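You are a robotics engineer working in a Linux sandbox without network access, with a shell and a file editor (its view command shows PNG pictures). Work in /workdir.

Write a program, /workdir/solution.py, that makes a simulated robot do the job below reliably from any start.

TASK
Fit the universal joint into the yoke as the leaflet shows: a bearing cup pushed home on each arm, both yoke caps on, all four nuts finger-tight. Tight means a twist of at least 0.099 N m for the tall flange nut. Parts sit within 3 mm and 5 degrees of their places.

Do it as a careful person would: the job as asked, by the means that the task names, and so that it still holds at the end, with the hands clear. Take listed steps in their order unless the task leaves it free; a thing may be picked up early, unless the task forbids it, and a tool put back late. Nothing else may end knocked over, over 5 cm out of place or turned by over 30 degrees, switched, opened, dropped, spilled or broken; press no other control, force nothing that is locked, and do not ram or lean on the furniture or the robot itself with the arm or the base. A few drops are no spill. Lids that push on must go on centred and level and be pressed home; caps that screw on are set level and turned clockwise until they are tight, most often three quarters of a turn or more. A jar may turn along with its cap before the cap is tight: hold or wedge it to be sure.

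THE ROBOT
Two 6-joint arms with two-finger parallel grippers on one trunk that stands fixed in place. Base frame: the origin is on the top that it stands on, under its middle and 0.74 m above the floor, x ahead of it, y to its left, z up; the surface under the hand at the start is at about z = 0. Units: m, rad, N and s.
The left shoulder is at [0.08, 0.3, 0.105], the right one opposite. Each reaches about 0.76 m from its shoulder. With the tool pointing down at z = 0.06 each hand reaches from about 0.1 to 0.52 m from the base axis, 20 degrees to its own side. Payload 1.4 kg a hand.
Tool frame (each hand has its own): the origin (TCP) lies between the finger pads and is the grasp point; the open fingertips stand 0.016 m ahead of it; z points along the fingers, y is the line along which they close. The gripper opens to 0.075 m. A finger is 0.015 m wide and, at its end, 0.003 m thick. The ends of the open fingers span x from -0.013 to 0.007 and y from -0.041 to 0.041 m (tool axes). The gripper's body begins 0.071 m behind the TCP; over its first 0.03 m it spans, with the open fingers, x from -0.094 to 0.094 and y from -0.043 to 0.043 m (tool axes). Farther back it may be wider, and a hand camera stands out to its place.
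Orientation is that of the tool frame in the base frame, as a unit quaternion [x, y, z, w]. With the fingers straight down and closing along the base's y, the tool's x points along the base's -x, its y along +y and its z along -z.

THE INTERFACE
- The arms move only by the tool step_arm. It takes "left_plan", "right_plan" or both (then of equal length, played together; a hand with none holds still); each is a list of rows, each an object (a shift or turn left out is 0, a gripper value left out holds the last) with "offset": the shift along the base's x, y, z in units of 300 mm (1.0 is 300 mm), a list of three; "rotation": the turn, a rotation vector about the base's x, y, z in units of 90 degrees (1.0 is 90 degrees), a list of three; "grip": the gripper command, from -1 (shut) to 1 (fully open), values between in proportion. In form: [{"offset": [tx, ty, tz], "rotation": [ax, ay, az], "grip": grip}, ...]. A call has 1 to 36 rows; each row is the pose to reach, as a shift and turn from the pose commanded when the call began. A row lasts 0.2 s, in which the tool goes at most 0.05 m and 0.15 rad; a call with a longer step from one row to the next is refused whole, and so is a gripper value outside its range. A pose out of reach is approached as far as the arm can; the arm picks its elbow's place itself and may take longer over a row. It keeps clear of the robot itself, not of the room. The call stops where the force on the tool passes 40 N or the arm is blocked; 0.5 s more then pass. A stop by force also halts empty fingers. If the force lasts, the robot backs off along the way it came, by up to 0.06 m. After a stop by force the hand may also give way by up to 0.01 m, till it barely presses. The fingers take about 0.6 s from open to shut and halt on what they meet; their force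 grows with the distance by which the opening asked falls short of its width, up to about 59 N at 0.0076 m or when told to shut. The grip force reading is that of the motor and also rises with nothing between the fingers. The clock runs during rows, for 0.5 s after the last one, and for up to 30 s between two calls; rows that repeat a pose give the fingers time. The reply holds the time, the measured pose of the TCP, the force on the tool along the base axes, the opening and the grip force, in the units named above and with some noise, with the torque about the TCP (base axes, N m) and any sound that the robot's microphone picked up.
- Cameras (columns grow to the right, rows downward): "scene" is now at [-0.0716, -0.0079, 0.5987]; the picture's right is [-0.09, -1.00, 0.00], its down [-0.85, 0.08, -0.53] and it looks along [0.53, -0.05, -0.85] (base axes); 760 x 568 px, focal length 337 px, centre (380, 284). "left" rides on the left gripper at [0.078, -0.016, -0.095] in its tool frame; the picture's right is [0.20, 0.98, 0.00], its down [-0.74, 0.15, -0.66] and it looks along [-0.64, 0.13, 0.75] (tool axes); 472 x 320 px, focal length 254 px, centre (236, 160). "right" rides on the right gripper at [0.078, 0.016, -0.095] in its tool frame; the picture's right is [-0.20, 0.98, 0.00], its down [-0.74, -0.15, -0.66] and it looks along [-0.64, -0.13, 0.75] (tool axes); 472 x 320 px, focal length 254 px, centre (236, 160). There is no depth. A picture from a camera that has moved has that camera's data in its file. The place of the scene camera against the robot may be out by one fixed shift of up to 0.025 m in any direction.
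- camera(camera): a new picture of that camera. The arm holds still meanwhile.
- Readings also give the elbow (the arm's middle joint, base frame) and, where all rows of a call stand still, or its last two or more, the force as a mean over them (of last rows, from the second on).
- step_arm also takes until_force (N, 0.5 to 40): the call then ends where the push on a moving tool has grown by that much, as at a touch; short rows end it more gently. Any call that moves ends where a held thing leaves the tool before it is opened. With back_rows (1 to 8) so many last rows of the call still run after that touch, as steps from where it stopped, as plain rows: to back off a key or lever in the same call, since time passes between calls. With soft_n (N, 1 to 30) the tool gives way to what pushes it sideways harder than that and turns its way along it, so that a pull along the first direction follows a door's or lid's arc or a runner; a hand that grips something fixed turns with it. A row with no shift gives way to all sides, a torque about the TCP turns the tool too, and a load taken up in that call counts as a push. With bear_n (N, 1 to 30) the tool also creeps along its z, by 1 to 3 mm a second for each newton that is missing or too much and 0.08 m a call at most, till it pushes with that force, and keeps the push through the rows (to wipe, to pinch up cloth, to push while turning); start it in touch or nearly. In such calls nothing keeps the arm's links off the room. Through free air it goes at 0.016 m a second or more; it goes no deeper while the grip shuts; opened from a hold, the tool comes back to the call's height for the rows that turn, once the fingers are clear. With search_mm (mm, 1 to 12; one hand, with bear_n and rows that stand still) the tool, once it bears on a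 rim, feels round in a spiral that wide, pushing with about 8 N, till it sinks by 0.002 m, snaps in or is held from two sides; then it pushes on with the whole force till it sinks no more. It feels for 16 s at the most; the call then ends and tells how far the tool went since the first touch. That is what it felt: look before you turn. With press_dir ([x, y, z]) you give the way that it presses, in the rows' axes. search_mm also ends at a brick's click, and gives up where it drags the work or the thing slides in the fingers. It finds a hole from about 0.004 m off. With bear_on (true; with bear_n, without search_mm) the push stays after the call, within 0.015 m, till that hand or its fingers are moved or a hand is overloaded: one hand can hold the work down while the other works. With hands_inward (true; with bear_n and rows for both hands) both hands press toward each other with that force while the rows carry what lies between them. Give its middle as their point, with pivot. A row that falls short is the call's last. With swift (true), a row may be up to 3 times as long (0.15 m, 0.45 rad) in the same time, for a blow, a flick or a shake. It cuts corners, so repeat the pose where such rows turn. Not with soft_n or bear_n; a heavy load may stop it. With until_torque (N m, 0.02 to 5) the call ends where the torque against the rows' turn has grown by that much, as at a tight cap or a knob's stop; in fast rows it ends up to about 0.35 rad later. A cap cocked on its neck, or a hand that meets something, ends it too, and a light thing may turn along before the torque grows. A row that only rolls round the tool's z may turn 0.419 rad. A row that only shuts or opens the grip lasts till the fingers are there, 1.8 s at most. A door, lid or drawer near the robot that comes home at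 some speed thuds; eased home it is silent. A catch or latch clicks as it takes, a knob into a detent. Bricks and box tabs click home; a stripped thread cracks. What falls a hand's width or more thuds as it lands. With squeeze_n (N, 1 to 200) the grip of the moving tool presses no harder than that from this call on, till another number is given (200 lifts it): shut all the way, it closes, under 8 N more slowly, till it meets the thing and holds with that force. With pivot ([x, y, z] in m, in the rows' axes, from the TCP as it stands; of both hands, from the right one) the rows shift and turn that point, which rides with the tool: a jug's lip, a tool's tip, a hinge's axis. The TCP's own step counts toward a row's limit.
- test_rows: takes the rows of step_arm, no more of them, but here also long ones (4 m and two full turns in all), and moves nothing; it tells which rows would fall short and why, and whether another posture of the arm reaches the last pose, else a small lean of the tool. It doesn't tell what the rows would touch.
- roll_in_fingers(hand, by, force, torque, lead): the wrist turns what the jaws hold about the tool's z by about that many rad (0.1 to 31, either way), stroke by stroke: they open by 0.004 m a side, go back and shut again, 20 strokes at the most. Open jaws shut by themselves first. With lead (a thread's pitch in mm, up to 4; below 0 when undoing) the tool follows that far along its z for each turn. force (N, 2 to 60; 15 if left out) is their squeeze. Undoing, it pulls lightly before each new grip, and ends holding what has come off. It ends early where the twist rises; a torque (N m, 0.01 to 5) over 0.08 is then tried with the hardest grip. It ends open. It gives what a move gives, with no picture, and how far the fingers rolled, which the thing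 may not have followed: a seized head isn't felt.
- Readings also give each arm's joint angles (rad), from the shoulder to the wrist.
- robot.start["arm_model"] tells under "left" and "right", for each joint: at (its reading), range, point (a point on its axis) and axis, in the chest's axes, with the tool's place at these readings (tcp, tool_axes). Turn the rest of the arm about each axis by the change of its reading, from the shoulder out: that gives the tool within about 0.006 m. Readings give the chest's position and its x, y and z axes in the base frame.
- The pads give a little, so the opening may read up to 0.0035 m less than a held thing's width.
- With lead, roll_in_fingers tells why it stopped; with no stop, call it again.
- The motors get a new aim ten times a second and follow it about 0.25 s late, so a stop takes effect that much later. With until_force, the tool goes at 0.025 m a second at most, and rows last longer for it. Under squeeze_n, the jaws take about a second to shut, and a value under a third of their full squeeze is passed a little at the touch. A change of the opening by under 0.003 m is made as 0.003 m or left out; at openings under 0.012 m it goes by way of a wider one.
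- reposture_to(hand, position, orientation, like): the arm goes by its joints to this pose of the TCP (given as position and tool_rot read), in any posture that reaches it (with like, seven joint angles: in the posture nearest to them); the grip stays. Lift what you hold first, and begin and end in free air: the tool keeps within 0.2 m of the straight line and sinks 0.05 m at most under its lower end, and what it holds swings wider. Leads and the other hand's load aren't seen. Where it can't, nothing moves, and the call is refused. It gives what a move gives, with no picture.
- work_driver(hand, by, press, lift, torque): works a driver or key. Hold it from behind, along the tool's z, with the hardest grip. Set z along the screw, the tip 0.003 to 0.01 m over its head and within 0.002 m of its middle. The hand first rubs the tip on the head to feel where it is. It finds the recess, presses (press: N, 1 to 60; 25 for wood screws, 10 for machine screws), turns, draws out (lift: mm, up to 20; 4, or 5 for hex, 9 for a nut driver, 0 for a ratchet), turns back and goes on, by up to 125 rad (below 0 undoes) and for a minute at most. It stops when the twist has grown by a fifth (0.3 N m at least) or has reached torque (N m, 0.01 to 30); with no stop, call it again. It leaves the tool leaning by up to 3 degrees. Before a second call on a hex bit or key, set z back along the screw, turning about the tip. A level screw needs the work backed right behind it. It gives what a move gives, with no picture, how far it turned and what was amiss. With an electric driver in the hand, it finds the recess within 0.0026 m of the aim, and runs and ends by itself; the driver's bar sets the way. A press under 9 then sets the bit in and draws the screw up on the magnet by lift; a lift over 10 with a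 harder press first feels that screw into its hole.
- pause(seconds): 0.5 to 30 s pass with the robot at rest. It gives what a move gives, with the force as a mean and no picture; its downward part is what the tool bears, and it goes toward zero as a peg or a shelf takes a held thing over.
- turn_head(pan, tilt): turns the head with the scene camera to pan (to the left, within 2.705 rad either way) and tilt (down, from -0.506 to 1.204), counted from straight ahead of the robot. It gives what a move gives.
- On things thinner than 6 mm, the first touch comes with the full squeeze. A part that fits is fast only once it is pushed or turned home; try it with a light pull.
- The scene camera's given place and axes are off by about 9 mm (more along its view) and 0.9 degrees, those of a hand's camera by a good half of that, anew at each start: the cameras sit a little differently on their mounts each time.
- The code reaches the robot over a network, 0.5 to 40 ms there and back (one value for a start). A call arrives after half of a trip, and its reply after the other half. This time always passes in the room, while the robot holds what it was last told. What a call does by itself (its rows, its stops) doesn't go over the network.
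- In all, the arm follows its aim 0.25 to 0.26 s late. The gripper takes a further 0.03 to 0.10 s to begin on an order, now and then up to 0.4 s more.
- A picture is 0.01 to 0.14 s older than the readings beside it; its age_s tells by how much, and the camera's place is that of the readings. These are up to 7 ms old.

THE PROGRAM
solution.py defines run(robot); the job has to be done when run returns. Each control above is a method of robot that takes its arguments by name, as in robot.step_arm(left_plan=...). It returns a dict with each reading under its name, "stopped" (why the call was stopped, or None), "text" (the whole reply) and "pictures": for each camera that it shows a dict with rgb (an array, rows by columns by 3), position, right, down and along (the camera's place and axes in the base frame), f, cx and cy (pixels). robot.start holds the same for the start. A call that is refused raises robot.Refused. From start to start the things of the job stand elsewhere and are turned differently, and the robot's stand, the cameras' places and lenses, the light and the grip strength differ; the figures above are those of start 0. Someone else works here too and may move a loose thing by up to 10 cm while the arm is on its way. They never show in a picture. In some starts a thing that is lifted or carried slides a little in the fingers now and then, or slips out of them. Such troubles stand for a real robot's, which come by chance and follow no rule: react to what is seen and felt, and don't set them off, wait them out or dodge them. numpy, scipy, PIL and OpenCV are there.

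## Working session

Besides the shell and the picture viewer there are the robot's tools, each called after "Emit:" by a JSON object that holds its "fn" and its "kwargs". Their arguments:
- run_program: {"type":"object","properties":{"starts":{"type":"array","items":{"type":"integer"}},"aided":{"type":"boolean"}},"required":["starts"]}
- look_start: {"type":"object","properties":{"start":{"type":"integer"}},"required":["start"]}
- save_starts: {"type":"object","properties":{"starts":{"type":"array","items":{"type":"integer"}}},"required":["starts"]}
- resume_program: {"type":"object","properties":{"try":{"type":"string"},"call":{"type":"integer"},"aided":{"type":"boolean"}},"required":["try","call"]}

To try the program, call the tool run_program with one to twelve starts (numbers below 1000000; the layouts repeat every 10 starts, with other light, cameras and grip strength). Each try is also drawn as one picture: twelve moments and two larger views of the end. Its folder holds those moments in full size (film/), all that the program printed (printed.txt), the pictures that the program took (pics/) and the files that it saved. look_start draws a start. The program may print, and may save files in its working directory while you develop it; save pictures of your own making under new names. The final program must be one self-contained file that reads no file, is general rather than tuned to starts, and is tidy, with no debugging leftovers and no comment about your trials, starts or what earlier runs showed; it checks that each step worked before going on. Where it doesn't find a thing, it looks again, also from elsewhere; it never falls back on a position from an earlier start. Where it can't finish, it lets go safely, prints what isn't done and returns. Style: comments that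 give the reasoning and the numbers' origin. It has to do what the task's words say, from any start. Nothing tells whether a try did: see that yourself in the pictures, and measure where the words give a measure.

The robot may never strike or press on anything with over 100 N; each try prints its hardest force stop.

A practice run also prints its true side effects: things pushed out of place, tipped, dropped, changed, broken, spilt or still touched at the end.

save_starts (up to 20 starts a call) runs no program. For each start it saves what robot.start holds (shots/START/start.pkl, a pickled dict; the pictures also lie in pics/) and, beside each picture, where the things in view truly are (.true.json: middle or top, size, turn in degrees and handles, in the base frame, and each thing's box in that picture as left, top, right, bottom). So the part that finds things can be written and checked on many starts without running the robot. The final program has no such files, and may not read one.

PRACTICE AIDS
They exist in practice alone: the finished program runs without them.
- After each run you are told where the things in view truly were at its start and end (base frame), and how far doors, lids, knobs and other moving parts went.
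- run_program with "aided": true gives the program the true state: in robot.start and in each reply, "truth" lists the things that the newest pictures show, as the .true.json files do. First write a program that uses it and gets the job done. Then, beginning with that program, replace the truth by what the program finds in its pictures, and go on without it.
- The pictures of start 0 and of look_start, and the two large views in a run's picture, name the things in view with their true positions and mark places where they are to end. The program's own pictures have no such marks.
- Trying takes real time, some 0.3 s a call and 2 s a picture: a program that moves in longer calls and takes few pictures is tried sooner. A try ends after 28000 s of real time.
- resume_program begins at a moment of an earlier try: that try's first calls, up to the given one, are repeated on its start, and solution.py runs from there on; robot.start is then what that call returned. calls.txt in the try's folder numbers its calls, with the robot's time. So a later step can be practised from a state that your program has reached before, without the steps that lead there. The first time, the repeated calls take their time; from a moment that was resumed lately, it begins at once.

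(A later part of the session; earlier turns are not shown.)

```bash
cd /workdir && sed -n 1,420p src/job.py
```

```text
# ---------------------------------------------------------------- the job

NUT_HOME = 91.5 * MM        # the height of a nut's middle when it is down on the cap
NEARLY_HOME = NUT_HOME + 3 * MM     # pictures give that height to 1.5 mm; a crossed thread would jam 6 mm up
PITCH = 1.25 * MM           # of the M8 studs
TIGHT = 0.15                # N m at which a stroke stops: half as much again as the task asks
ROUND_NUT = 0.022           # an opening that leaves 4 mm beside its corners
BEARING = 10                # N upward that tell of a touch; the joints' friction gives 3 that way
OVER_NUT = pose(0.014 * EZ)     # from a grip on a nut to where the tips are 6 mm above it


def plan_of_work(yoke):
    """The leaflet's steps: the spider, the cups in the saddles, the free cups, the caps, the nuts crosswise."""
    centre, circling, sideways = yoke @ AXIS, [1.5 * EX, 1.5 * EY], [2.7 * EY, 0 * EZ]
    yield Goal("the spider", SPIDERS, centre, EZ, lead=15, catch=2, shorts=[0], sway=circling)
    for k, arm in zip((0, 2, 1, 3), ("first saddle", "second saddle", "first free arm", "second free arm")):
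        seat = centre @ spin(k * 90 * DEG * EZ) @ lying_at(32.3 * MM * EX, math.pi)
        catch, shorts = (8, [0, 3, 6]) if k % 2 else (10, [0, 3, 6, 9])
        yield Goal(f"the cup of the {arm}", CUPS, seat, -EX, lead=20, catch=catch, shorts=shorts, sway=sideways)
    for side, name in ((1, "first"), (-1, "second")):
        seat = centre @ lying_at(np.array([side * STUD_X, 0, CAP_HEIGHT / 2]) * MM, math.pi / 2)
        yield Goal(f"the {name} cap", CAPS, seat, EZ, lead=35, catch=12, shorts=[0, 3, 6], sway=circling)
    for a, b, name in ((1, 1, "first"), (-1, -1, "second"), (1, -1, "third"), (-1, 1, "fourth")):
        seat = yoke @ pose(np.array([a * STUD_X, b * STUD_Y, STUD_TOP + 2]) * MM)      # where its thread takes
        yield Goal(f"the {name} nut", NUTS, seat, EZ, lead=8, catch=2.5, shorts=[0], sway=circling)


def in_pads(planned, place, share=1.0):
    """Between the pads a part can only slide and turn in their plane."""
    return nudged(planned, share * gap(planned, place) * [1, 0, 1, 0, 1, 0])


def apart(A, B, lever):
    """How far two poses differ, with a turn counted at the end of a lever."""
    return size(gap(A, B) * [1, 1, 1, lever, lever, lever])


class Fitter(Scout):
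    """Brings the parts to their places."""

    def __init__(self, robot):
        super().__init__(robot)
        self.goals, self.steps, self.goal, self.planner = [], [], None, None
        self.hint = None        # near where the next part is to be looked for
        self.taken = None       # the held part's pose in the hand when it was gripped, or when it last slid
        self.misfits = 0        # how often it would not go in

    # ---- measuring

    @property
    def seat(self):
        """A cup's place follows the spider, which has a millimetre of play; in a saddle it follows half way."""
        goal, spider = self.goal, self.goals[0]
        if goal.kind is not CUPS:
            return goal.seat
        on_arm = spider.thing.place @ inverse(spider.seat) @ goal.seat
        in_saddle = abs(goal.seat[:3, 0] @ self.bench.yoke[:3, 0]) > 0.5
        place = goal.seat[:3, 3] + (on_arm - goal.seat)[:3, 3] * [1, 1, 0] * (0.5 if in_saddle else 1.0) + 0.3 * MM * EZ
        return pose(place, goal.seat[:3, :3] if in_saddle else lying_at(place, heading(on_arm[:3, 0]))[:3, :3])

    @property
    def way_out(self):
        return self.seat[:3, :3] @ self.goal.way_out

    def standing_out(self, place):
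        return float((place - self.seat)[:3, 3] @ self.way_out)

    def follow_spider(self, picture):
        spider = self.goals[0]
        if self.goal.kind is CUPS and picture.tied:
            match = picture.fit(single(SPIDER), spider.thing.place, spider.seat, belief([1, 1, 0.3], [0.5, 0.5, 3]),
                                self.bench.assembly(spider.thing) + self.carried(picture))
            if match.share > 0.45 and match.count > 50:
                spider.thing.place = match.place

    def spider_is_askew(self):
        """Till a cup holds it, a push on its arm may turn it. At 3.5 degrees the arm's chamfer misses a cup in the saddle."""
        spider = self.goals[0]
        return self.goal.kind is CUPS and len(self.bench.fitted) == 1 and abs(gap(spider.seat, spider.thing.place)[5]) > 3.5 * DEG

    def measure(self, picture, distances):
        """The pose of a part that is on its way in, about so far from its seat; None if it isn't there."""
        goal, seat, along = self.goal, self.seat, np.abs(self.goal.way_out)
        pieces, others = single(goal.kind.shape), self.bench.assembly(goal.thing)
        firmness = belief(0.7 + 3 * along, 2 + 10 * along * (goal.kind is NUTS), seat[:3, :3])
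        turns = (-20, 0, 20) if goal.kind is NUTS else (0,)
        starts = [seat @ pose(goal.way_out * distance) @ spin(angle * DEG * EZ) for distance in distances for angle in turns]
        matches = [picture.fit(pieces, start, start, firmness, others, reaches=(3, 2, 2))
                   for _, start in picture.search(pieces, starts, 2, others)[:3]]
        match = max(matches, key=lambda one: one.share, default=None)
        if match is None or match.count < 30:
            return None
        score = picture.slide(picture.template(pieces, match.place, others), 0)[0]
        merit = match.share - picture.shows_through(goal.kind.shape, match.place, others) + 2 * score
        return match.place if merit > 0.45 else None

    def check(self):
        """Look where the part truly is; gives how far it stands out. One that is not there is to be found anew."""
        goal, point, self.visits = self.goal, self.seat[:3, 3], []
        lowest = NUT_HOME - point[2] if goal.kind is NUTS else 0
        for _ in range(4):
            picture = self.visit(point + 0.012 * EZ, goal.thing, self.way_out)
            if picture is None or not picture.tied:
                continue
            self.follow_spider(picture)
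            place = self.measure(picture, np.arange(lowest, goal.lead, 1.5 * MM))
            if place is not None:
                goal.thing.place = place
                return self.standing_out(place)
        self.bench.fitted.remove(goal.thing)
        goal.thing, goal.pushes = None, 0
        self.lose_track(point)
        raise Trouble(f"{goal.name} is not in its place")

    def lose_track(self, point, radius=0.14):
        """Someone may have moved a part by 0.1 m, or it may have rolled."""
        self.hint = point * [1, 1, 0]
        self.forget(point, radius)

    def confirm(self, picture, thing):
        """From over a part it shows best which way round it lies."""
        seen = None if thing is self.goal.rejected else self.bench.identify(picture, thing.place[:3, 3])
        if seen is None or size((seen.place - thing.place)[:2, 3]) > 0.015:
            return
        if seen.kind is not thing.kind or min(apart(thing.place, seen.place @ S, 0.03) for S in seen.kind.symmetries) > 0.025:
            self.bench.loose.remove(thing)
            self.bench.enter(seen)
            raise Trouble(f"the {thing.kind.name} does not lie as it seemed to")

    def relocate(self, picture, thing, place, radius):
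        """A loose part's pose as this picture has it, if it lies within so many metres of where it seemed to."""
        merit, match = self.bench.locate(picture, thing.kind, place, radius, spread=0.7 * radius / MM, tries=3)
        if merit < 0.7:
            self.lose_track(thing.place[:3, 3])
            self.bench.chart(picture)
            raise Trouble(f"the {thing.kind.name} is no longer where it was")
        thing.place = settled(match.place, thing.place)
        return match.place

    def watch(self):
        """A picture with a part in the hand: is it still there, and has it slid?

        Pictures tell little along the line of sight, so the pose at the grip keeps a pull on the estimate.
        """
        hand, held = self.busy, self.held
        picture = self.look(hand)
        if hand.width < 0.006:
            self.note_loss(picture.tool @ held.place)
            raise Trouble(f"the {held.kind.name} has slipped out of the fingers")
        pieces, others, axes = single(held.kind.shape), self.bench.assembly(), picture.tool[:3, :3]
        expected, firmness = picture.tool @ in_pads(self.taken, held.place, 0.6), belief([1.5, 0.3, 1.5], [0.7, 1.5, 0.7], axes)
        match = picture.fit(pieces, picture.tool @ held.place, expected, firmness, others)
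        if match.share < 0.7:
            starts = [nudged(expected, np.r_[axes[:, 2] * z, axes[:, 1] * angle * DEG])
                      for z in (-0.004, 0, 0.004, 0.008) for angle in range(-60, 61, 10)]
            for _, start in picture.search(pieces, starts, 10, others, level=False)[:4]:
                start = picture.tool @ in_pads(self.taken, inverse(picture.tool) @ start)
                other = picture.fit(pieces, start, start, firmness, others)
                match = other if other.share > match.share + 0.08 else match
        if held.kind is NUTS and match.share < 0.8:     # one that lay on its side may have its flange at the other end
            start = nudged(match.place, np.r_[0, 0, 0, math.pi * axes[:, 1]])
            other = picture.fit(pieces, start, start, firmness, others)
            match = other if other.share > max(0.8, match.share + 0.15) else match
        if match.share > 0.3:
            held.place = inverse(picture.tool) @ match.place
        if apart(self.taken, held.place, 0.025) > 0.004:
            self.taken = in_pads(self.taken, held.place)
        self.follow_spider(picture)
        return picture

    def note_loss(self, place):
        """A part that is lost close to its seat may have stayed in it."""
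        kind, self.held = self.held.kind, None
        offset = (place - self.seat)[:3, 3]
        if size(np.cross(offset, self.way_out)) < 0.006 and size(offset) < self.goal.lead + 0.012:
            self.goal.thing = Thing(kind, self.seat)
            self.bench.fitted.append(self.goal.thing)
        else:
            self.lose_track(place[:3, 3])

    # ---- taking

    def withdraw(self, hand, distance=0.025):
        """Out along the fingers as far as the arm lets it, and a little up."""
        place = hand.chain.tool(hand.aimed())
        for share in (1, 0.5):
            away = pose(0.003 * EZ) @ place @ pose(-share * distance * EZ)
            if hand.margin(hand.chain.solve(away)) > 0:
                hand.glide(away, pressing=True, rest=1)
                return

    def pick(self):
        thing = self.find(self.goal.kind, self.hint)
        choice = self.planner.pick(thing)
        if choice.cost > 2 * STOP_COST + 2:
            choice = self.planner.shove(thing, choice)
        hand, planned = choice.hand, thing.place
        if not np.isfinite(choice.cost):
            if thing is self.goal.rejected:
                raise DeadEnd(f"the {thing.kind.name} can't be taken out again")
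            self.bench.loose.remove(thing)
            self.inspect(thing.place[:3, 3], thing.kind)        # from another side more of its surroundings may show
            raise NoRoom(f"there is no way to take the {thing.kind.name}")
        if not hand.calibrated:
            self.planner = None
            return self.calibrate(hand)
        if choice.grasp is None:
            return self.shove(thing, choice)
        self.go(hand, HOVER @ thing.place @ choice.grasp, min(choice.width + self.goal.spare(thing), OPENING))
        picture = self.look(hand)
        self.confirm(picture, thing)
        place = self.relocate(picture, thing, planned, 0.02)
        if apart(planned, thing.place, 0.03) > 0.008:
            return self.bench.clear_round(thing)        # the grasp is to be chosen anew
        for height in (0.012, 0, 0, 0, 0, 0):
            if hand.glide(pose(height * EZ) @ place @ choice.grasp, pace=0.01) or hand.reading("ft_force")[2] > BEARING:
                self.withdraw(hand)
                raise Trouble("the hand met something")
            place = self.relocate(self.look(hand), thing, place, 0.004)
            miss = (inverse(hand.place) @ place @ choice.grasp)[:3, 3]
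            if size(miss * [1, 0.4, 1]) < 0.9 * MM:     # along y the pads centre the part
                break
        self.grip(hand, thing, choice.width)
        self.taken, self.misfits = in_pads(inverse(choice.grasp), inverse(hand.place) @ place), 0
        self.held = Thing(thing.kind, self.taken)
        self.bench.loose.remove(thing)
        hand.glide(HOVER @ hand.place, pace=0.008)

    def shove(self, thing, choice):
        """Push a part into the open, slowly so that it does not roll on; there it is looked for anew."""
        hand = choice.hand
        self.go(hand, HOVER @ choice.place, 0.0)
        self.look(hand)
        self.lose_track(thing.place[:3, 3] + choice.short / 2, SHOVE)
        ending = (hand.glide(choice.place, pace=0.008) or hand.glide(pose(choice.short) @ choice.place, pace=0.004, pressing=True)
                  or hand.glide(pose(0.9 * choice.short) @ choice.place, pressing=True, rest=0))
        hand.glide(HOVER @ hand.place, pressing=True)
        if ending:
            raise Trouble(ending)
        self.inspect(thing.place[:3, 3] + choice.short, thing.kind)

    def grip(self, hand, thing, width):
        """At 30 N the pads give by 0.3 to 1 mm. A wider reading means that they hold more, such as a cup's cradle."""
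        hand.open_to(0, squeeze_n=30)
        if not -3.5 * MM < hand.width - width < (0 if thing.kind is CUPS else 2.2 * MM):
            hand.open_to(min(width + self.goal.spare(thing), OPENING))
            self.withdraw(hand)
            self.lose_track(thing.place[:3, 3])
            raise Trouble(f"the fingers did not close on the {thing.kind.name} as they should")
        if thing.kind is not NUTS:
            hand.open_to(0, squeeze_n=50)

    # ---- putting

    def let_go(self, spare):
        """The wrist is soft and would spring up, so first the part's weight is handed over to what it rests on."""
        hand = self.busy
        hand.press(hand.place, -self.held.kind.weight * EZ)
        thing, self.held = Thing(self.held.kind, hand.place @ self.held.place), None
        hand.open_to(min(hand.width + spare + MM, OPENING))
        self.withdraw(hand)
        return thing

    def put(self, aside=False):
        """A part that twice would not go in is put down, to be looked at and taken anew."""
        self.watch()
        choice = self.planner.put(self.busy, inverse(self.held.place), self.busy.width + MM, aside or self.misfits > 1)
        if not np.isfinite(choice.cost):
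            raise NoRoom(f"there is no way to put the {self.held.kind.name} anywhere")
        (self.put_down if choice.short is None else self.insert)(choice)

    def has_slid(self, planned):
        return apart(planned, self.held.place, 0.025) > 0.003

    def put_down(self, choice):
        hand, planned = self.busy, self.held.place
        self.go(hand, HOVER @ choice.place @ inverse(planned))
        self.watch()
        if self.has_slid(planned):
            return
        lowest = carry(choice.place, self.held.kind.shape.corners)[:, 2].min()
        for height in (0.006, -1.5 * MM):       # a little into the bench, so that it is sure to be down
            if hand.glide(pose((height - lowest) * EZ) @ choice.place @ inverse(self.held.place), pace=0.008):
                hand.glide(HOVER @ hand.place)
                raise Trouble(f"the {self.held.kind.name} did not come down as it should")
        thing = self.let_go(SPARE)
        thing.place = thing.kind.at_rest(thing.place)
        self.bench.enter(thing)
        self.hint = thing.place[:3, 3]

    def holding(self, choice, distance, aside):
        """The tool's pose with the part so far out of its seat, and a little aside."""
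        return pose(self.way_out * distance + aside) @ self.seat @ choice.place @ inverse(self.held.place)

    def insert(self, choice):
        """Line the part up just outside its place and work it in.

        If it stays on a rim, it most likely sits nearer to the camera than it seems to, or farther from it;
        a cup most of all, since it has no corners.
        """
        goal, hand, planned = self.goal, self.busy, self.held.place
        self.go(hand, self.holding(choice, goal.lead + 0.008, 0))
        sight = np.cross(self.way_out, np.cross(hand.place[:3, :3] @ SIGHT, self.way_out))
        for aside in (np.outer([0, -1, 1, -2, 2], sight) * (1.6 if goal.kind is CUPS else 0.9) + 0.7 * EZ) * MM:
            if self.spider_is_askew():
                self.misfits = 2
                raise Trouble("the spider has turned aside")
            if not self.line_up(choice, aside, planned):
                return
            if self.work_in(choice, aside) < goal.catch:
                goal.thing = self.let_go(SLACK)
                goal.thing.place = goal.thing.place @ inverse(choice.place)
                return self.bench.fitted.append(goal.thing)
            hand.glide(self.holding(choice, goal.lead + 0.007, aside), pace=0.008, pressing=True)
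        self.misfits += 1
        raise Trouble(f"{goal.name} does not go in")

    def line_up(self, choice, aside, planned):
        """By sight, and along the way in, so that the joints' friction acts as it will later. False if the part slid."""
        tied = self.watch().tied
        for distance in (0.004, 0.002, 0, 0, 0):
            if self.has_slid(planned):
                return False
            self.busy.glide(self.holding(choice, self.goal.lead + distance, aside), pace=0.008)
            picture = self.watch()
            tied |= picture.tied
            miss = gap(picture.tool @ self.held.place, self.holding(choice, self.goal.lead, aside) @ self.held.place)
            if distance == 0 and size(np.cross(miss[:3], self.way_out)) < 0.7 * MM and size(np.cross(miss[3:], self.way_out)) < 1.5 * DEG:
                break
        if not tied:
            self.misfits += 1
            raise Trouble("the yoke does not show from here")
        return True

    def work_in(self, choice, aside):
        """Sway the part in, step by step; gives how far it then stands out.

        The wrist yields 2 to 5 mm to a newton, so where the part lags, some force is added. A part that
        comes down on a stud stays where it first touches, so it is to get there without swaying.
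        """
        goal, out, force, stride = self.goal, self.goal.lead, 0, 6.5 * MM
        for step in range(10):
            target = max(out - stride, choice.short - 2 * MM)
            sway = goal.sway @ self.seat[:3, :3].T * (1 + force / 8) * (step > 0 or goal.kind is CUPS)
            ending = self.busy.press(self.holding(choice, target, aside), -force * self.way_out, sway, pressing=step > 0)
            before, out = out, self.standing_out(self.watch().tool @ self.held.place)
            stuck = before - out < MM or (not force and out - target > 2.5 * MM)
            if ending or out < min(choice.short + 1.2 * MM, goal.catch - 0.8 * MM) or (stuck and (out < goal.catch or force == 4)):
                break
            force += 2 * stuck
            stride = MM if stuck else before - out if force else max(6.5 * MM, goal.lead - out)
        return out

    # ---- bringing home

    def push(self, force):
        """Push the part in with the tips of the shut fingers."""
        goal, out = self.goal, self.way_out
        face = self.seat @ pose(goal.way_out * (goal.kind.shape.corners @ goal.way_out).max(),
                                turn(np.cross(goal.way_out, EX) * math.pi / 2))
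        back = pose(out * (max(self.standing_out(goal.thing.place), 0) + 0.005))
        ends = face @ PUSHES
        best = cheapest(Choice(cost + 0.5 * (hand is not self.busy) + 2 * (not hand.calibrated), hand, place=end)
                        for hand in self.hands
                        for cost, end in zip(self.room.risk(hand, np.array([ends, back @ ends]), 0.0, goal.thing).max(0), ends))
        hand = best.hand
        if not np.isfinite(best.cost):
            raise NoRoom(f"the fingers can't get behind {goal.name}")
        if not hand.calibrated:
            return self.calibrate(hand)
        self.go(hand, pose(out * 0.004) @ back @ best.place, 0.0)
        self.look(hand)
        hand.glide(back @ best.place)
        if not hand.glide(best.place, pace=0.003, rest=0, pressing=True):
            hand.press(best.place, -out * force)
        hand.glide(back @ best.place, pace=0.005, rest=0, pressing=True)
        goal.pushes += 1
        goal.thing.place = self.seat

    def stroke(self, hand):
        """The cost, the start and the length (rad) of the longest clear clockwise stroke from a grip on two flats.

        The tips stand 1.7 mm below the nut's middle. Far out, the wrist's range calls for a little lean.
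        """
        nut, angles, choices = self.goal.thing, np.arange(-12, 36) * 15 * DEG, []
        for pitch, cost in ((0, 0.0), (7 * DEG, 0.5)):
            grasp = pose(-1.7 * MM * EZ, hanging(0, pitch)) @ pose(-FINGER_SKIN[0] * EZ)
            tools = np.array([nut.place @ spin(-angle * EZ) @ grasp for angle in angles])
            risks = self.room.risk(hand, np.array([tools, OVER_NUT @ tools]), ROUND_NUT, nut).max(0)
            choices += [Choice(cost + 0.3 * risks[first:last + 1].max() + 6 / (last - first), hand, place=tools[first],
                               short=angles[last] - angles[first])
                        for first in range(0, 24, 4) for last in range(first + 3, first + 16)]
        return cheapest(choices)

    def note_nut(self, place):
        """On its stud a nut has only a height and a yaw."""
        self.goal.thing.place = lying_at([*self.goal.seat[:2, 3], place[2, 3]], heading(place[:3, 0]))

    def poise(self, hand):
        """Turn the open fingers back above the nut, and look how it stands. Gives the next stroke."""
        nut, stroke = self.goal.thing, self.stroke(hand)
        if np.isfinite(stroke.cost):
            hand.roll(OVER_NUT @ stroke.place)
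            match = self.look(hand).fit(single(NUT), nut.place, nut.place, belief([0.7, 0.7, 1.5], [1, 1, 10]), self.bench.assembly(nut))
            if match.share > 0.4:
                self.note_nut(match.place)
            stroke = self.stroke(hand)
        if not np.isfinite(stroke.cost):
            raise NoRoom(f"there is no room to turn {self.goal.name}")
        return stroke

    def turn_nut(self, hand, stroke):
        """One stroke, from above the nut to above it. Gives how far it went, and whether the torque stopped it."""
        nut, turned, ending = self.goal.thing, 0.0, None
        hand.glide(OVER_NUT @ stroke.place, stroke.place, pace=0.007)
        if size((hand.place - stroke.place)[:3, 3]) < 3.5 * MM:     # else a finger stands on the nut
            hand.open_to(0, squeeze_n=30)
        if 11.5 * MM < hand.width < 15.5 * MM:                      # 13 mm over the flats, 15 over the corners
```

```bash
cd /workdir && sed -n 420,560p src/job.py && cat src/kinds.py
```

```text
        if 11.5 * MM < hand.width < 15.5 * MM:                      # 13 mm over the flats, 15 over the corners
            sinking, before = 0.8 * MM + stroke.short / (2 * math.pi) * PITCH, hand.joints[5]
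            shares = [*np.linspace(0, 1, 1 + round(stroke.short / (15 * DEG)))[1:], 1]
            path = [hand.chain.solve(nudged(nut.place, -share * np.r_[sinking * EZ, stroke.short * EZ]) @ inverse(nut.place) @ stroke.place)
                    for share in shares]
            ending = hand.run(path, pressing=True, until_torque=TIGHT, swift=bool(nut.place[2, 3] > NEARLY_HOME))
            turned = abs(hand.joints[5] - before)
            self.note_nut(nudged(nut.place, -turned * np.r_[PITCH / (2 * math.pi) * EZ, EZ]))
        hand.open_to(ROUND_NUT)
        hand.run([hand.chain.solve(OVER_NUT @ hand.chain.tool(hand.aimed()))] * 2, pressing=True)
        return turned, "torque" in (ending or "")

    def screw(self):
        """Turn the nut down stroke by stroke. It is tight when it is down and twice refuses the torque."""
        goal, nut = self.goal, self.goal.thing
        self.note_nut(nut.place)
        stroke = min(map(self.stroke, self.hands), key=lambda stroke: stroke.cost + (not stroke.hand.calibrated))
        hand, due, refusals, misses = stroke.hand, nut.place[2, 3], 0, 0
        if not np.isfinite(stroke.cost):
            raise NoRoom(f"no hand can turn {goal.name}")
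        if not hand.calibrated:
            return self.calibrate(hand)
        self.go(hand, OVER_NUT @ stroke.place, ROUND_NUT)
        stroke = self.poise(hand)
        while refusals < 2:
            if nut.place[2, 3] - due > 3 * MM or misses > 3:
                raise Trouble(f"{goal.name} does not follow the fingers")
            turned, refused = self.turn_nut(hand, stroke)
            refusals = refusals + 1 if refused and turned < 12 * DEG else int(refused)
            due, misses = due - turned / (2 * math.pi) * PITCH, misses + (turned < 30 * DEG and not refused)
            stroke = self.poise(hand)
        if nut.place[2, 3] > NEARLY_HOME:
            raise Trouble(f"{goal.name} jams before it is down")
        self.settle(lying_at([*goal.seat[:2, 3], NUT_HOME], heading(nut.place[:3, 0])))

    def settle(self, place):
        self.goal.thing.place, self.goal.done = place, True
        self.bench.firm.append(self.goal.thing)

    def finish(self):
        goal, out = self.goal, self.check()
        if goal.kind is NUTS:
            self.screw()
        elif out < 1.5 * MM and goal.kind is CAPS:
            self.settle(goal.seat)
        elif out < 1.5 * MM and (goal.pushes or goal.kind is SPIDERS):
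            goal.done = True
        elif goal.pushes < 5:
            self.push(8 + 4 * goal.pushes)
        else:
            raise DeadEnd(f"{goal.name} does not go home")

    # ---- the whole

    def achieve(self, goal):
        """Each step goes by what is in the hand and in the yoke, so after a trouble the work goes on from there.

        Where there is no room, or the work drags on beyond the usual dozen steps, ever closer poses are put up with.
        """
        self.goal, self.planner, self.hint = goal, None, self.bench.yoke[:3, 3]
        self.room.failures, self.room.stoppages, self.visits = [], [], []
        goal.done, troubles, cramped = False, 0, 0
        for step in range(70):
            self.room.leeway = min(0.6 * cramped + 0.05 * max(step - 12, 0), 3) * MM
            try:
                if goal.thing:
                    self.finish()
                elif self.spider_is_askew() and not self.held:
                    return self.take_back(self.goals[0])
                else:
                    self.planner = self.planner or Planner(self.room, goal, self.seat)
                    (self.put if self.held else self.pick)()
                if goal.done:
                    return
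            except Trouble as trouble:
                print(f"Working on {goal.name}: {trouble}.")
                troubles, self.planner = troubles + 1, None
                if troubles > 15:
                    break
                if isinstance(trouble, NoRoom):
                    cramped += 1
                elif self.errand:
                    self.room.failures.append(self.errand)
        raise DeadEnd(f"{goal.name} takes too many steps")

    def take_back(self, goal):
        """Count a fitted part as loose, so that it is taken and set anew."""
        self.bench.fitted.remove(goal.thing)
        self.bench.loose.append(goal.thing)
        goal.rejected, goal.thing, goal.done = goal.thing, None, False
        self.steps.insert(0, goal)

    def work(self):
        """Work on one cup may shift another, so they are looked at again before the caps hide them, and at the end."""
        if self.bench is None:
            self.survey()
            self.goals = list(plan_of_work(self.bench.yoke))
            self.steps = self.goals[:5] + self.goals[1:4] + self.goals[5:] + self.goals[3:5]
        for _ in range(len(self.steps) + 8):
            if self.steps:
                self.achieve(self.steps[0])
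                self.steps = self.steps[self.steps[0].done:]

    def leave(self):
        """Put down what is in the hand, and get the hands clear."""
        for _ in range(6):
            try:
                if not self.held:
                    return self.park()
                self.planner = Planner(self.room, self.goal, self.seat)
                self.put(aside=True)
            except Trouble as trouble:
                print(f"Clearing up: {trouble}.")


def run(robot):
    fitter = Fitter(robot)
    try:
        fitter.work()
    except (Trouble, DeadEnd) as trouble:
        print(f"Stopped: {trouble}.")
    fitter.leave()
    missing = [goal.name for goal in fitter.goals if not goal.done] if fitter.goals else ["all of it"]
    print("Not done: " + ", ".join(missing) + "." if missing else "The joint is fitted and the nuts are tight.")


# ---------------------------------------------------------------- how the parts lie and are held

SIGHT = np.array([-0.6, 0, 0.8])        # from a hand's camera to its fingertips, in the tool's axes


def hanging(yaw, pitch=0.0):
    """Axes of a tool that points down, its camera looking toward yaw; pitch leans the fingers that way."""
    return turn(yaw * EZ) @ turn(-pitch * EY) @ np.diag([-1.0, 1, -1])


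def finger_points(width):
    one = FINGER_SKIN + width / 2 * EY
    return np.vstack([one, one * [1, -1, 1]])


class Grasps:
    """Poses of the tool in a part's frame, the part's width between the pads, and what speaks against each."""

    def __init__(self, entries):
        self.poses, self.widths, self.costs = (np.array(column, float) for column in zip(*entries))

    def tilted(self, angle):
        """The same with the part turned about the line between the pads."""
        return Grasps(zip([spin(angle * T[:3, 1]) @ T for T in self.poses], self.widths, self.costs))


def pinches(yaw, contacts, pitches=range(0, 360, 10), spots=((0, 12), (3.5, 12.6), (-3.5, 12.6))):
    """Tool poses that put a spot of the pads, 3 to 4 mm inside their edge, on a point of the part."""
    return [pose(np.array(contact) * MM - axes @ (x, 0, z) * MM, axes) for contact in contacts for x, z in spots
            for axes in (hanging(yaw * DEG, pitch * DEG) for pitch in pitches)]


def on_pads(tool, first, last):
    """How many mm of a part's x axis, between two marks, lie well inside the pads."""
    x, _, z = carry(inverse(tool), np.outer(np.arange(first, last + 0.1, 0.2), EX) * MM).T / MM
    return 0.2 * np.sum((np.abs(x) < 6) & (z < 14.8))


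def cup_grasps():
    """The pads touch a cup along a line, which has to be long enough even where the hand is a millimetre off.

    A cup that the camera sees end on shows poorly how it sits in the fingers.
    """
    for T in pinches(0, [(x, 0, 0) for x in (-6.3, -4.5, -2, 3)]):
        covered = on_pads(T, 1 - CUP_HALF, CUP_HALF - CUP_SEAL)
        if covered > 3.9:
            end_on = abs(T[0, :3] @ SIGHT) > math.cos(22 * DEG)
            yield T, 2 * CUP_RADIUS * MM, 6 / covered - 0.4 + 0.8 * end_on


def cap_grasps():
    """Across the bridge or a leg; or end to end, which leaves the fingers only 4 mm a side to spare.

    A cap that the camera sees end on, or that is held far from its middle, shows poorly how it sits.
    """
    for x, z, cost in ((0, 6.3, 0.0), (19, 3, 0.15), (-19, 3, 0.15)):
        for T in pinches(0, [(x, 0, z)]):
            yield T, 16 * MM, cost + 1.2 * (T[0, :3] @ SIGHT) ** 8
    for T in pinches(90, [(0, 0, 0)]):
        yield T, 66 * MM, 0.8


def nut_grasps():
    """By two flats, or less well by two corners; 1.5 mm above the middle the tips stay off the flange."""
    for yaw, width, cost in ((0, 13, 0.0), (90, 15, 1.0)):
        for T in pinches(yaw, [(0, 0, 1.5)]):
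            yield T, width * MM, cost + 0.3 * (1 + T[2, 2])


def spider_grasps():
    """Only a leaning pad's corner gets down to the hub between two arms.

    Held by an arm, it may droop. There the fingers have to stay off the shoulder, which is thicker up to 24 mm out.
    """
    shoulder = grid((18, 22, 25.5), [0], (-4, 0, 4)) * MM
    for T in pinches(0, [(x, 0, 0) for x in (32.5, 34.5, 36.5)], spots=[(0, 11)]):
        covered = on_pads(T, 24, ARM_END - 1.6)
        if covered > 7 and FINGERS[1].distance(carry(inverse(T), shoulder) + 0.0015 * EY).min() > 0:
            yield T, 16 * MM, 20 / covered
    for pitch in (35, 40, 45):
        for T in pinches(45, [(-0.7, -0.7, 3)], [pitch], [(7, 15.8)]):
            yield T, 34 * MM, abs(pitch - 40) / 20


def pushes():
    """Poses of the shut fingers with their tips, and nothing else, against the plane x = 0 from behind."""
    skin = finger_points(0)
    for lean, azimuth, twist in grid((0, 20, 40, 55, 65, 80), range(0, 360, 30), range(0, 360, 30)) * DEG:
        axes = turn(azimuth * EX) @ hanging(0, math.pi / 2 - lean) @ turn(twist * EZ)
        points = skin @ axes.T
        foremost = points[:, 0] > points[:, 0].max() - 0.5 * MM
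        if skin[foremost, 2].min() > 15 * MM:
            yield pose(-points[foremost].mean(0), axes)


def shoves():
    """Poses of the shut fingers with their tips over the origin and their lowest point on the plane z = 0."""
    for yaw, pitch, lean in grid(range(0, 360, 15), range(-40, 61, 10), range(-45, 46, 15)) * DEG:
        tool = pose(axes=hanging(yaw, pitch) @ turn(lean * EX)) @ pose(-FINGER_SKIN[0] * EZ)
        yield pose(-carry(tool, finger_points(0))[:, 2].min() * EZ) @ tool


class Kind:
    """A kind of part. Each rest is (turn vector in degrees, height in mm, degrees of yaw after which it repeats).

    Put down leaning by one of the tilts, half of what would topple it, it still falls on the face meant.
    In the last rest it may be found turned about its own z by one of the rolls.
    """

    def __init__(self, name, count, shape, area, weight, symmetries, rests, tilts, grasps, rolls=()):
        self.name, self.count, self.shape = name, count, shape
        self.weight = weight            # N, from its volume in steel
        self.area = area * MM * MM      # what it covers of the bench
        self.tilts = [0.0] + [sign * tilt * DEG for tilt in tilts for sign in (1, -1)]
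        self.symmetries, self.grasps = np.array(symmetries), Grasps(grasps)
        self.rests = [(pose(height * MM * EZ, turn(np.array(vector) * DEG)), period * DEG) for vector, height, period in rests]
        self.looks = self.rests + [(self.rests[-1][0] @ spin(roll * DEG * EZ), self.rests[-1][1]) for roll in rolls]

    def at_rest(self, place):
        """The rest on the bare bench that is nearest to a pose."""
        options = [(rest, place @ symmetry) for rest, _ in self.rests for symmetry in self.symmetries]
        rest, place = max(options, key=lambda option: option[0][2, :3] @ option[1][2, :3])
        return lying_at(place[:3, 3] * [1, 1, 0], turn_vector(place[:3, :3] @ rest[:3, :3].T)[2]) @ rest


def turns_about(axis, count):
    return [spin(2 * math.pi * k / count * axis) for k in range(count)]


SPIDERS = Kind("spider", 1, SPIDER, 2800, 2.8, [a @ b for a in turns_about(EZ, 4) for b in turns_about(EX, 2)],
               [((0, 0, 0), 12, 90)], [], spider_grasps())
CUPS = Kind("cup", 4, CUP, 700, 0.5, turns_about(EX, 24),
            [((0, 0, 0), CUP_RADIUS, 360), ((0, -90, 0), CUP_HALF, 15), ((0, 90, 0), CUP_HALF, 15)], [17], cup_grasps())
CAPS = Kind("cap", 2, CAP, 1700, 1.0, turns_about(EZ, 2),
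            [((0, 0, 0), CAP_HEIGHT / 2, 180), ((180, 0, 0), CAP_HEIGHT / 2, 180), ((90, 0, 0), 8, 360)], [20], cap_grasps())
NUTS = Kind("nut", 4, NUT, 280, 0.1, turns_about(EZ, 6),
            [((0, 0, 0), NUT_HEIGHT / 2, 60), ((180, 0, 0), NUT_HEIGHT / 2, 60), ((93, 0, 0), 7.3, 360)], [15, 28],
            nut_grasps(), rolls=[-20, 20])
KINDS, PUSHES, SHOVES = (SPIDERS, CAPS, CUPS, NUTS), np.array(list(pushes())), np.array(list(shoves()))
```

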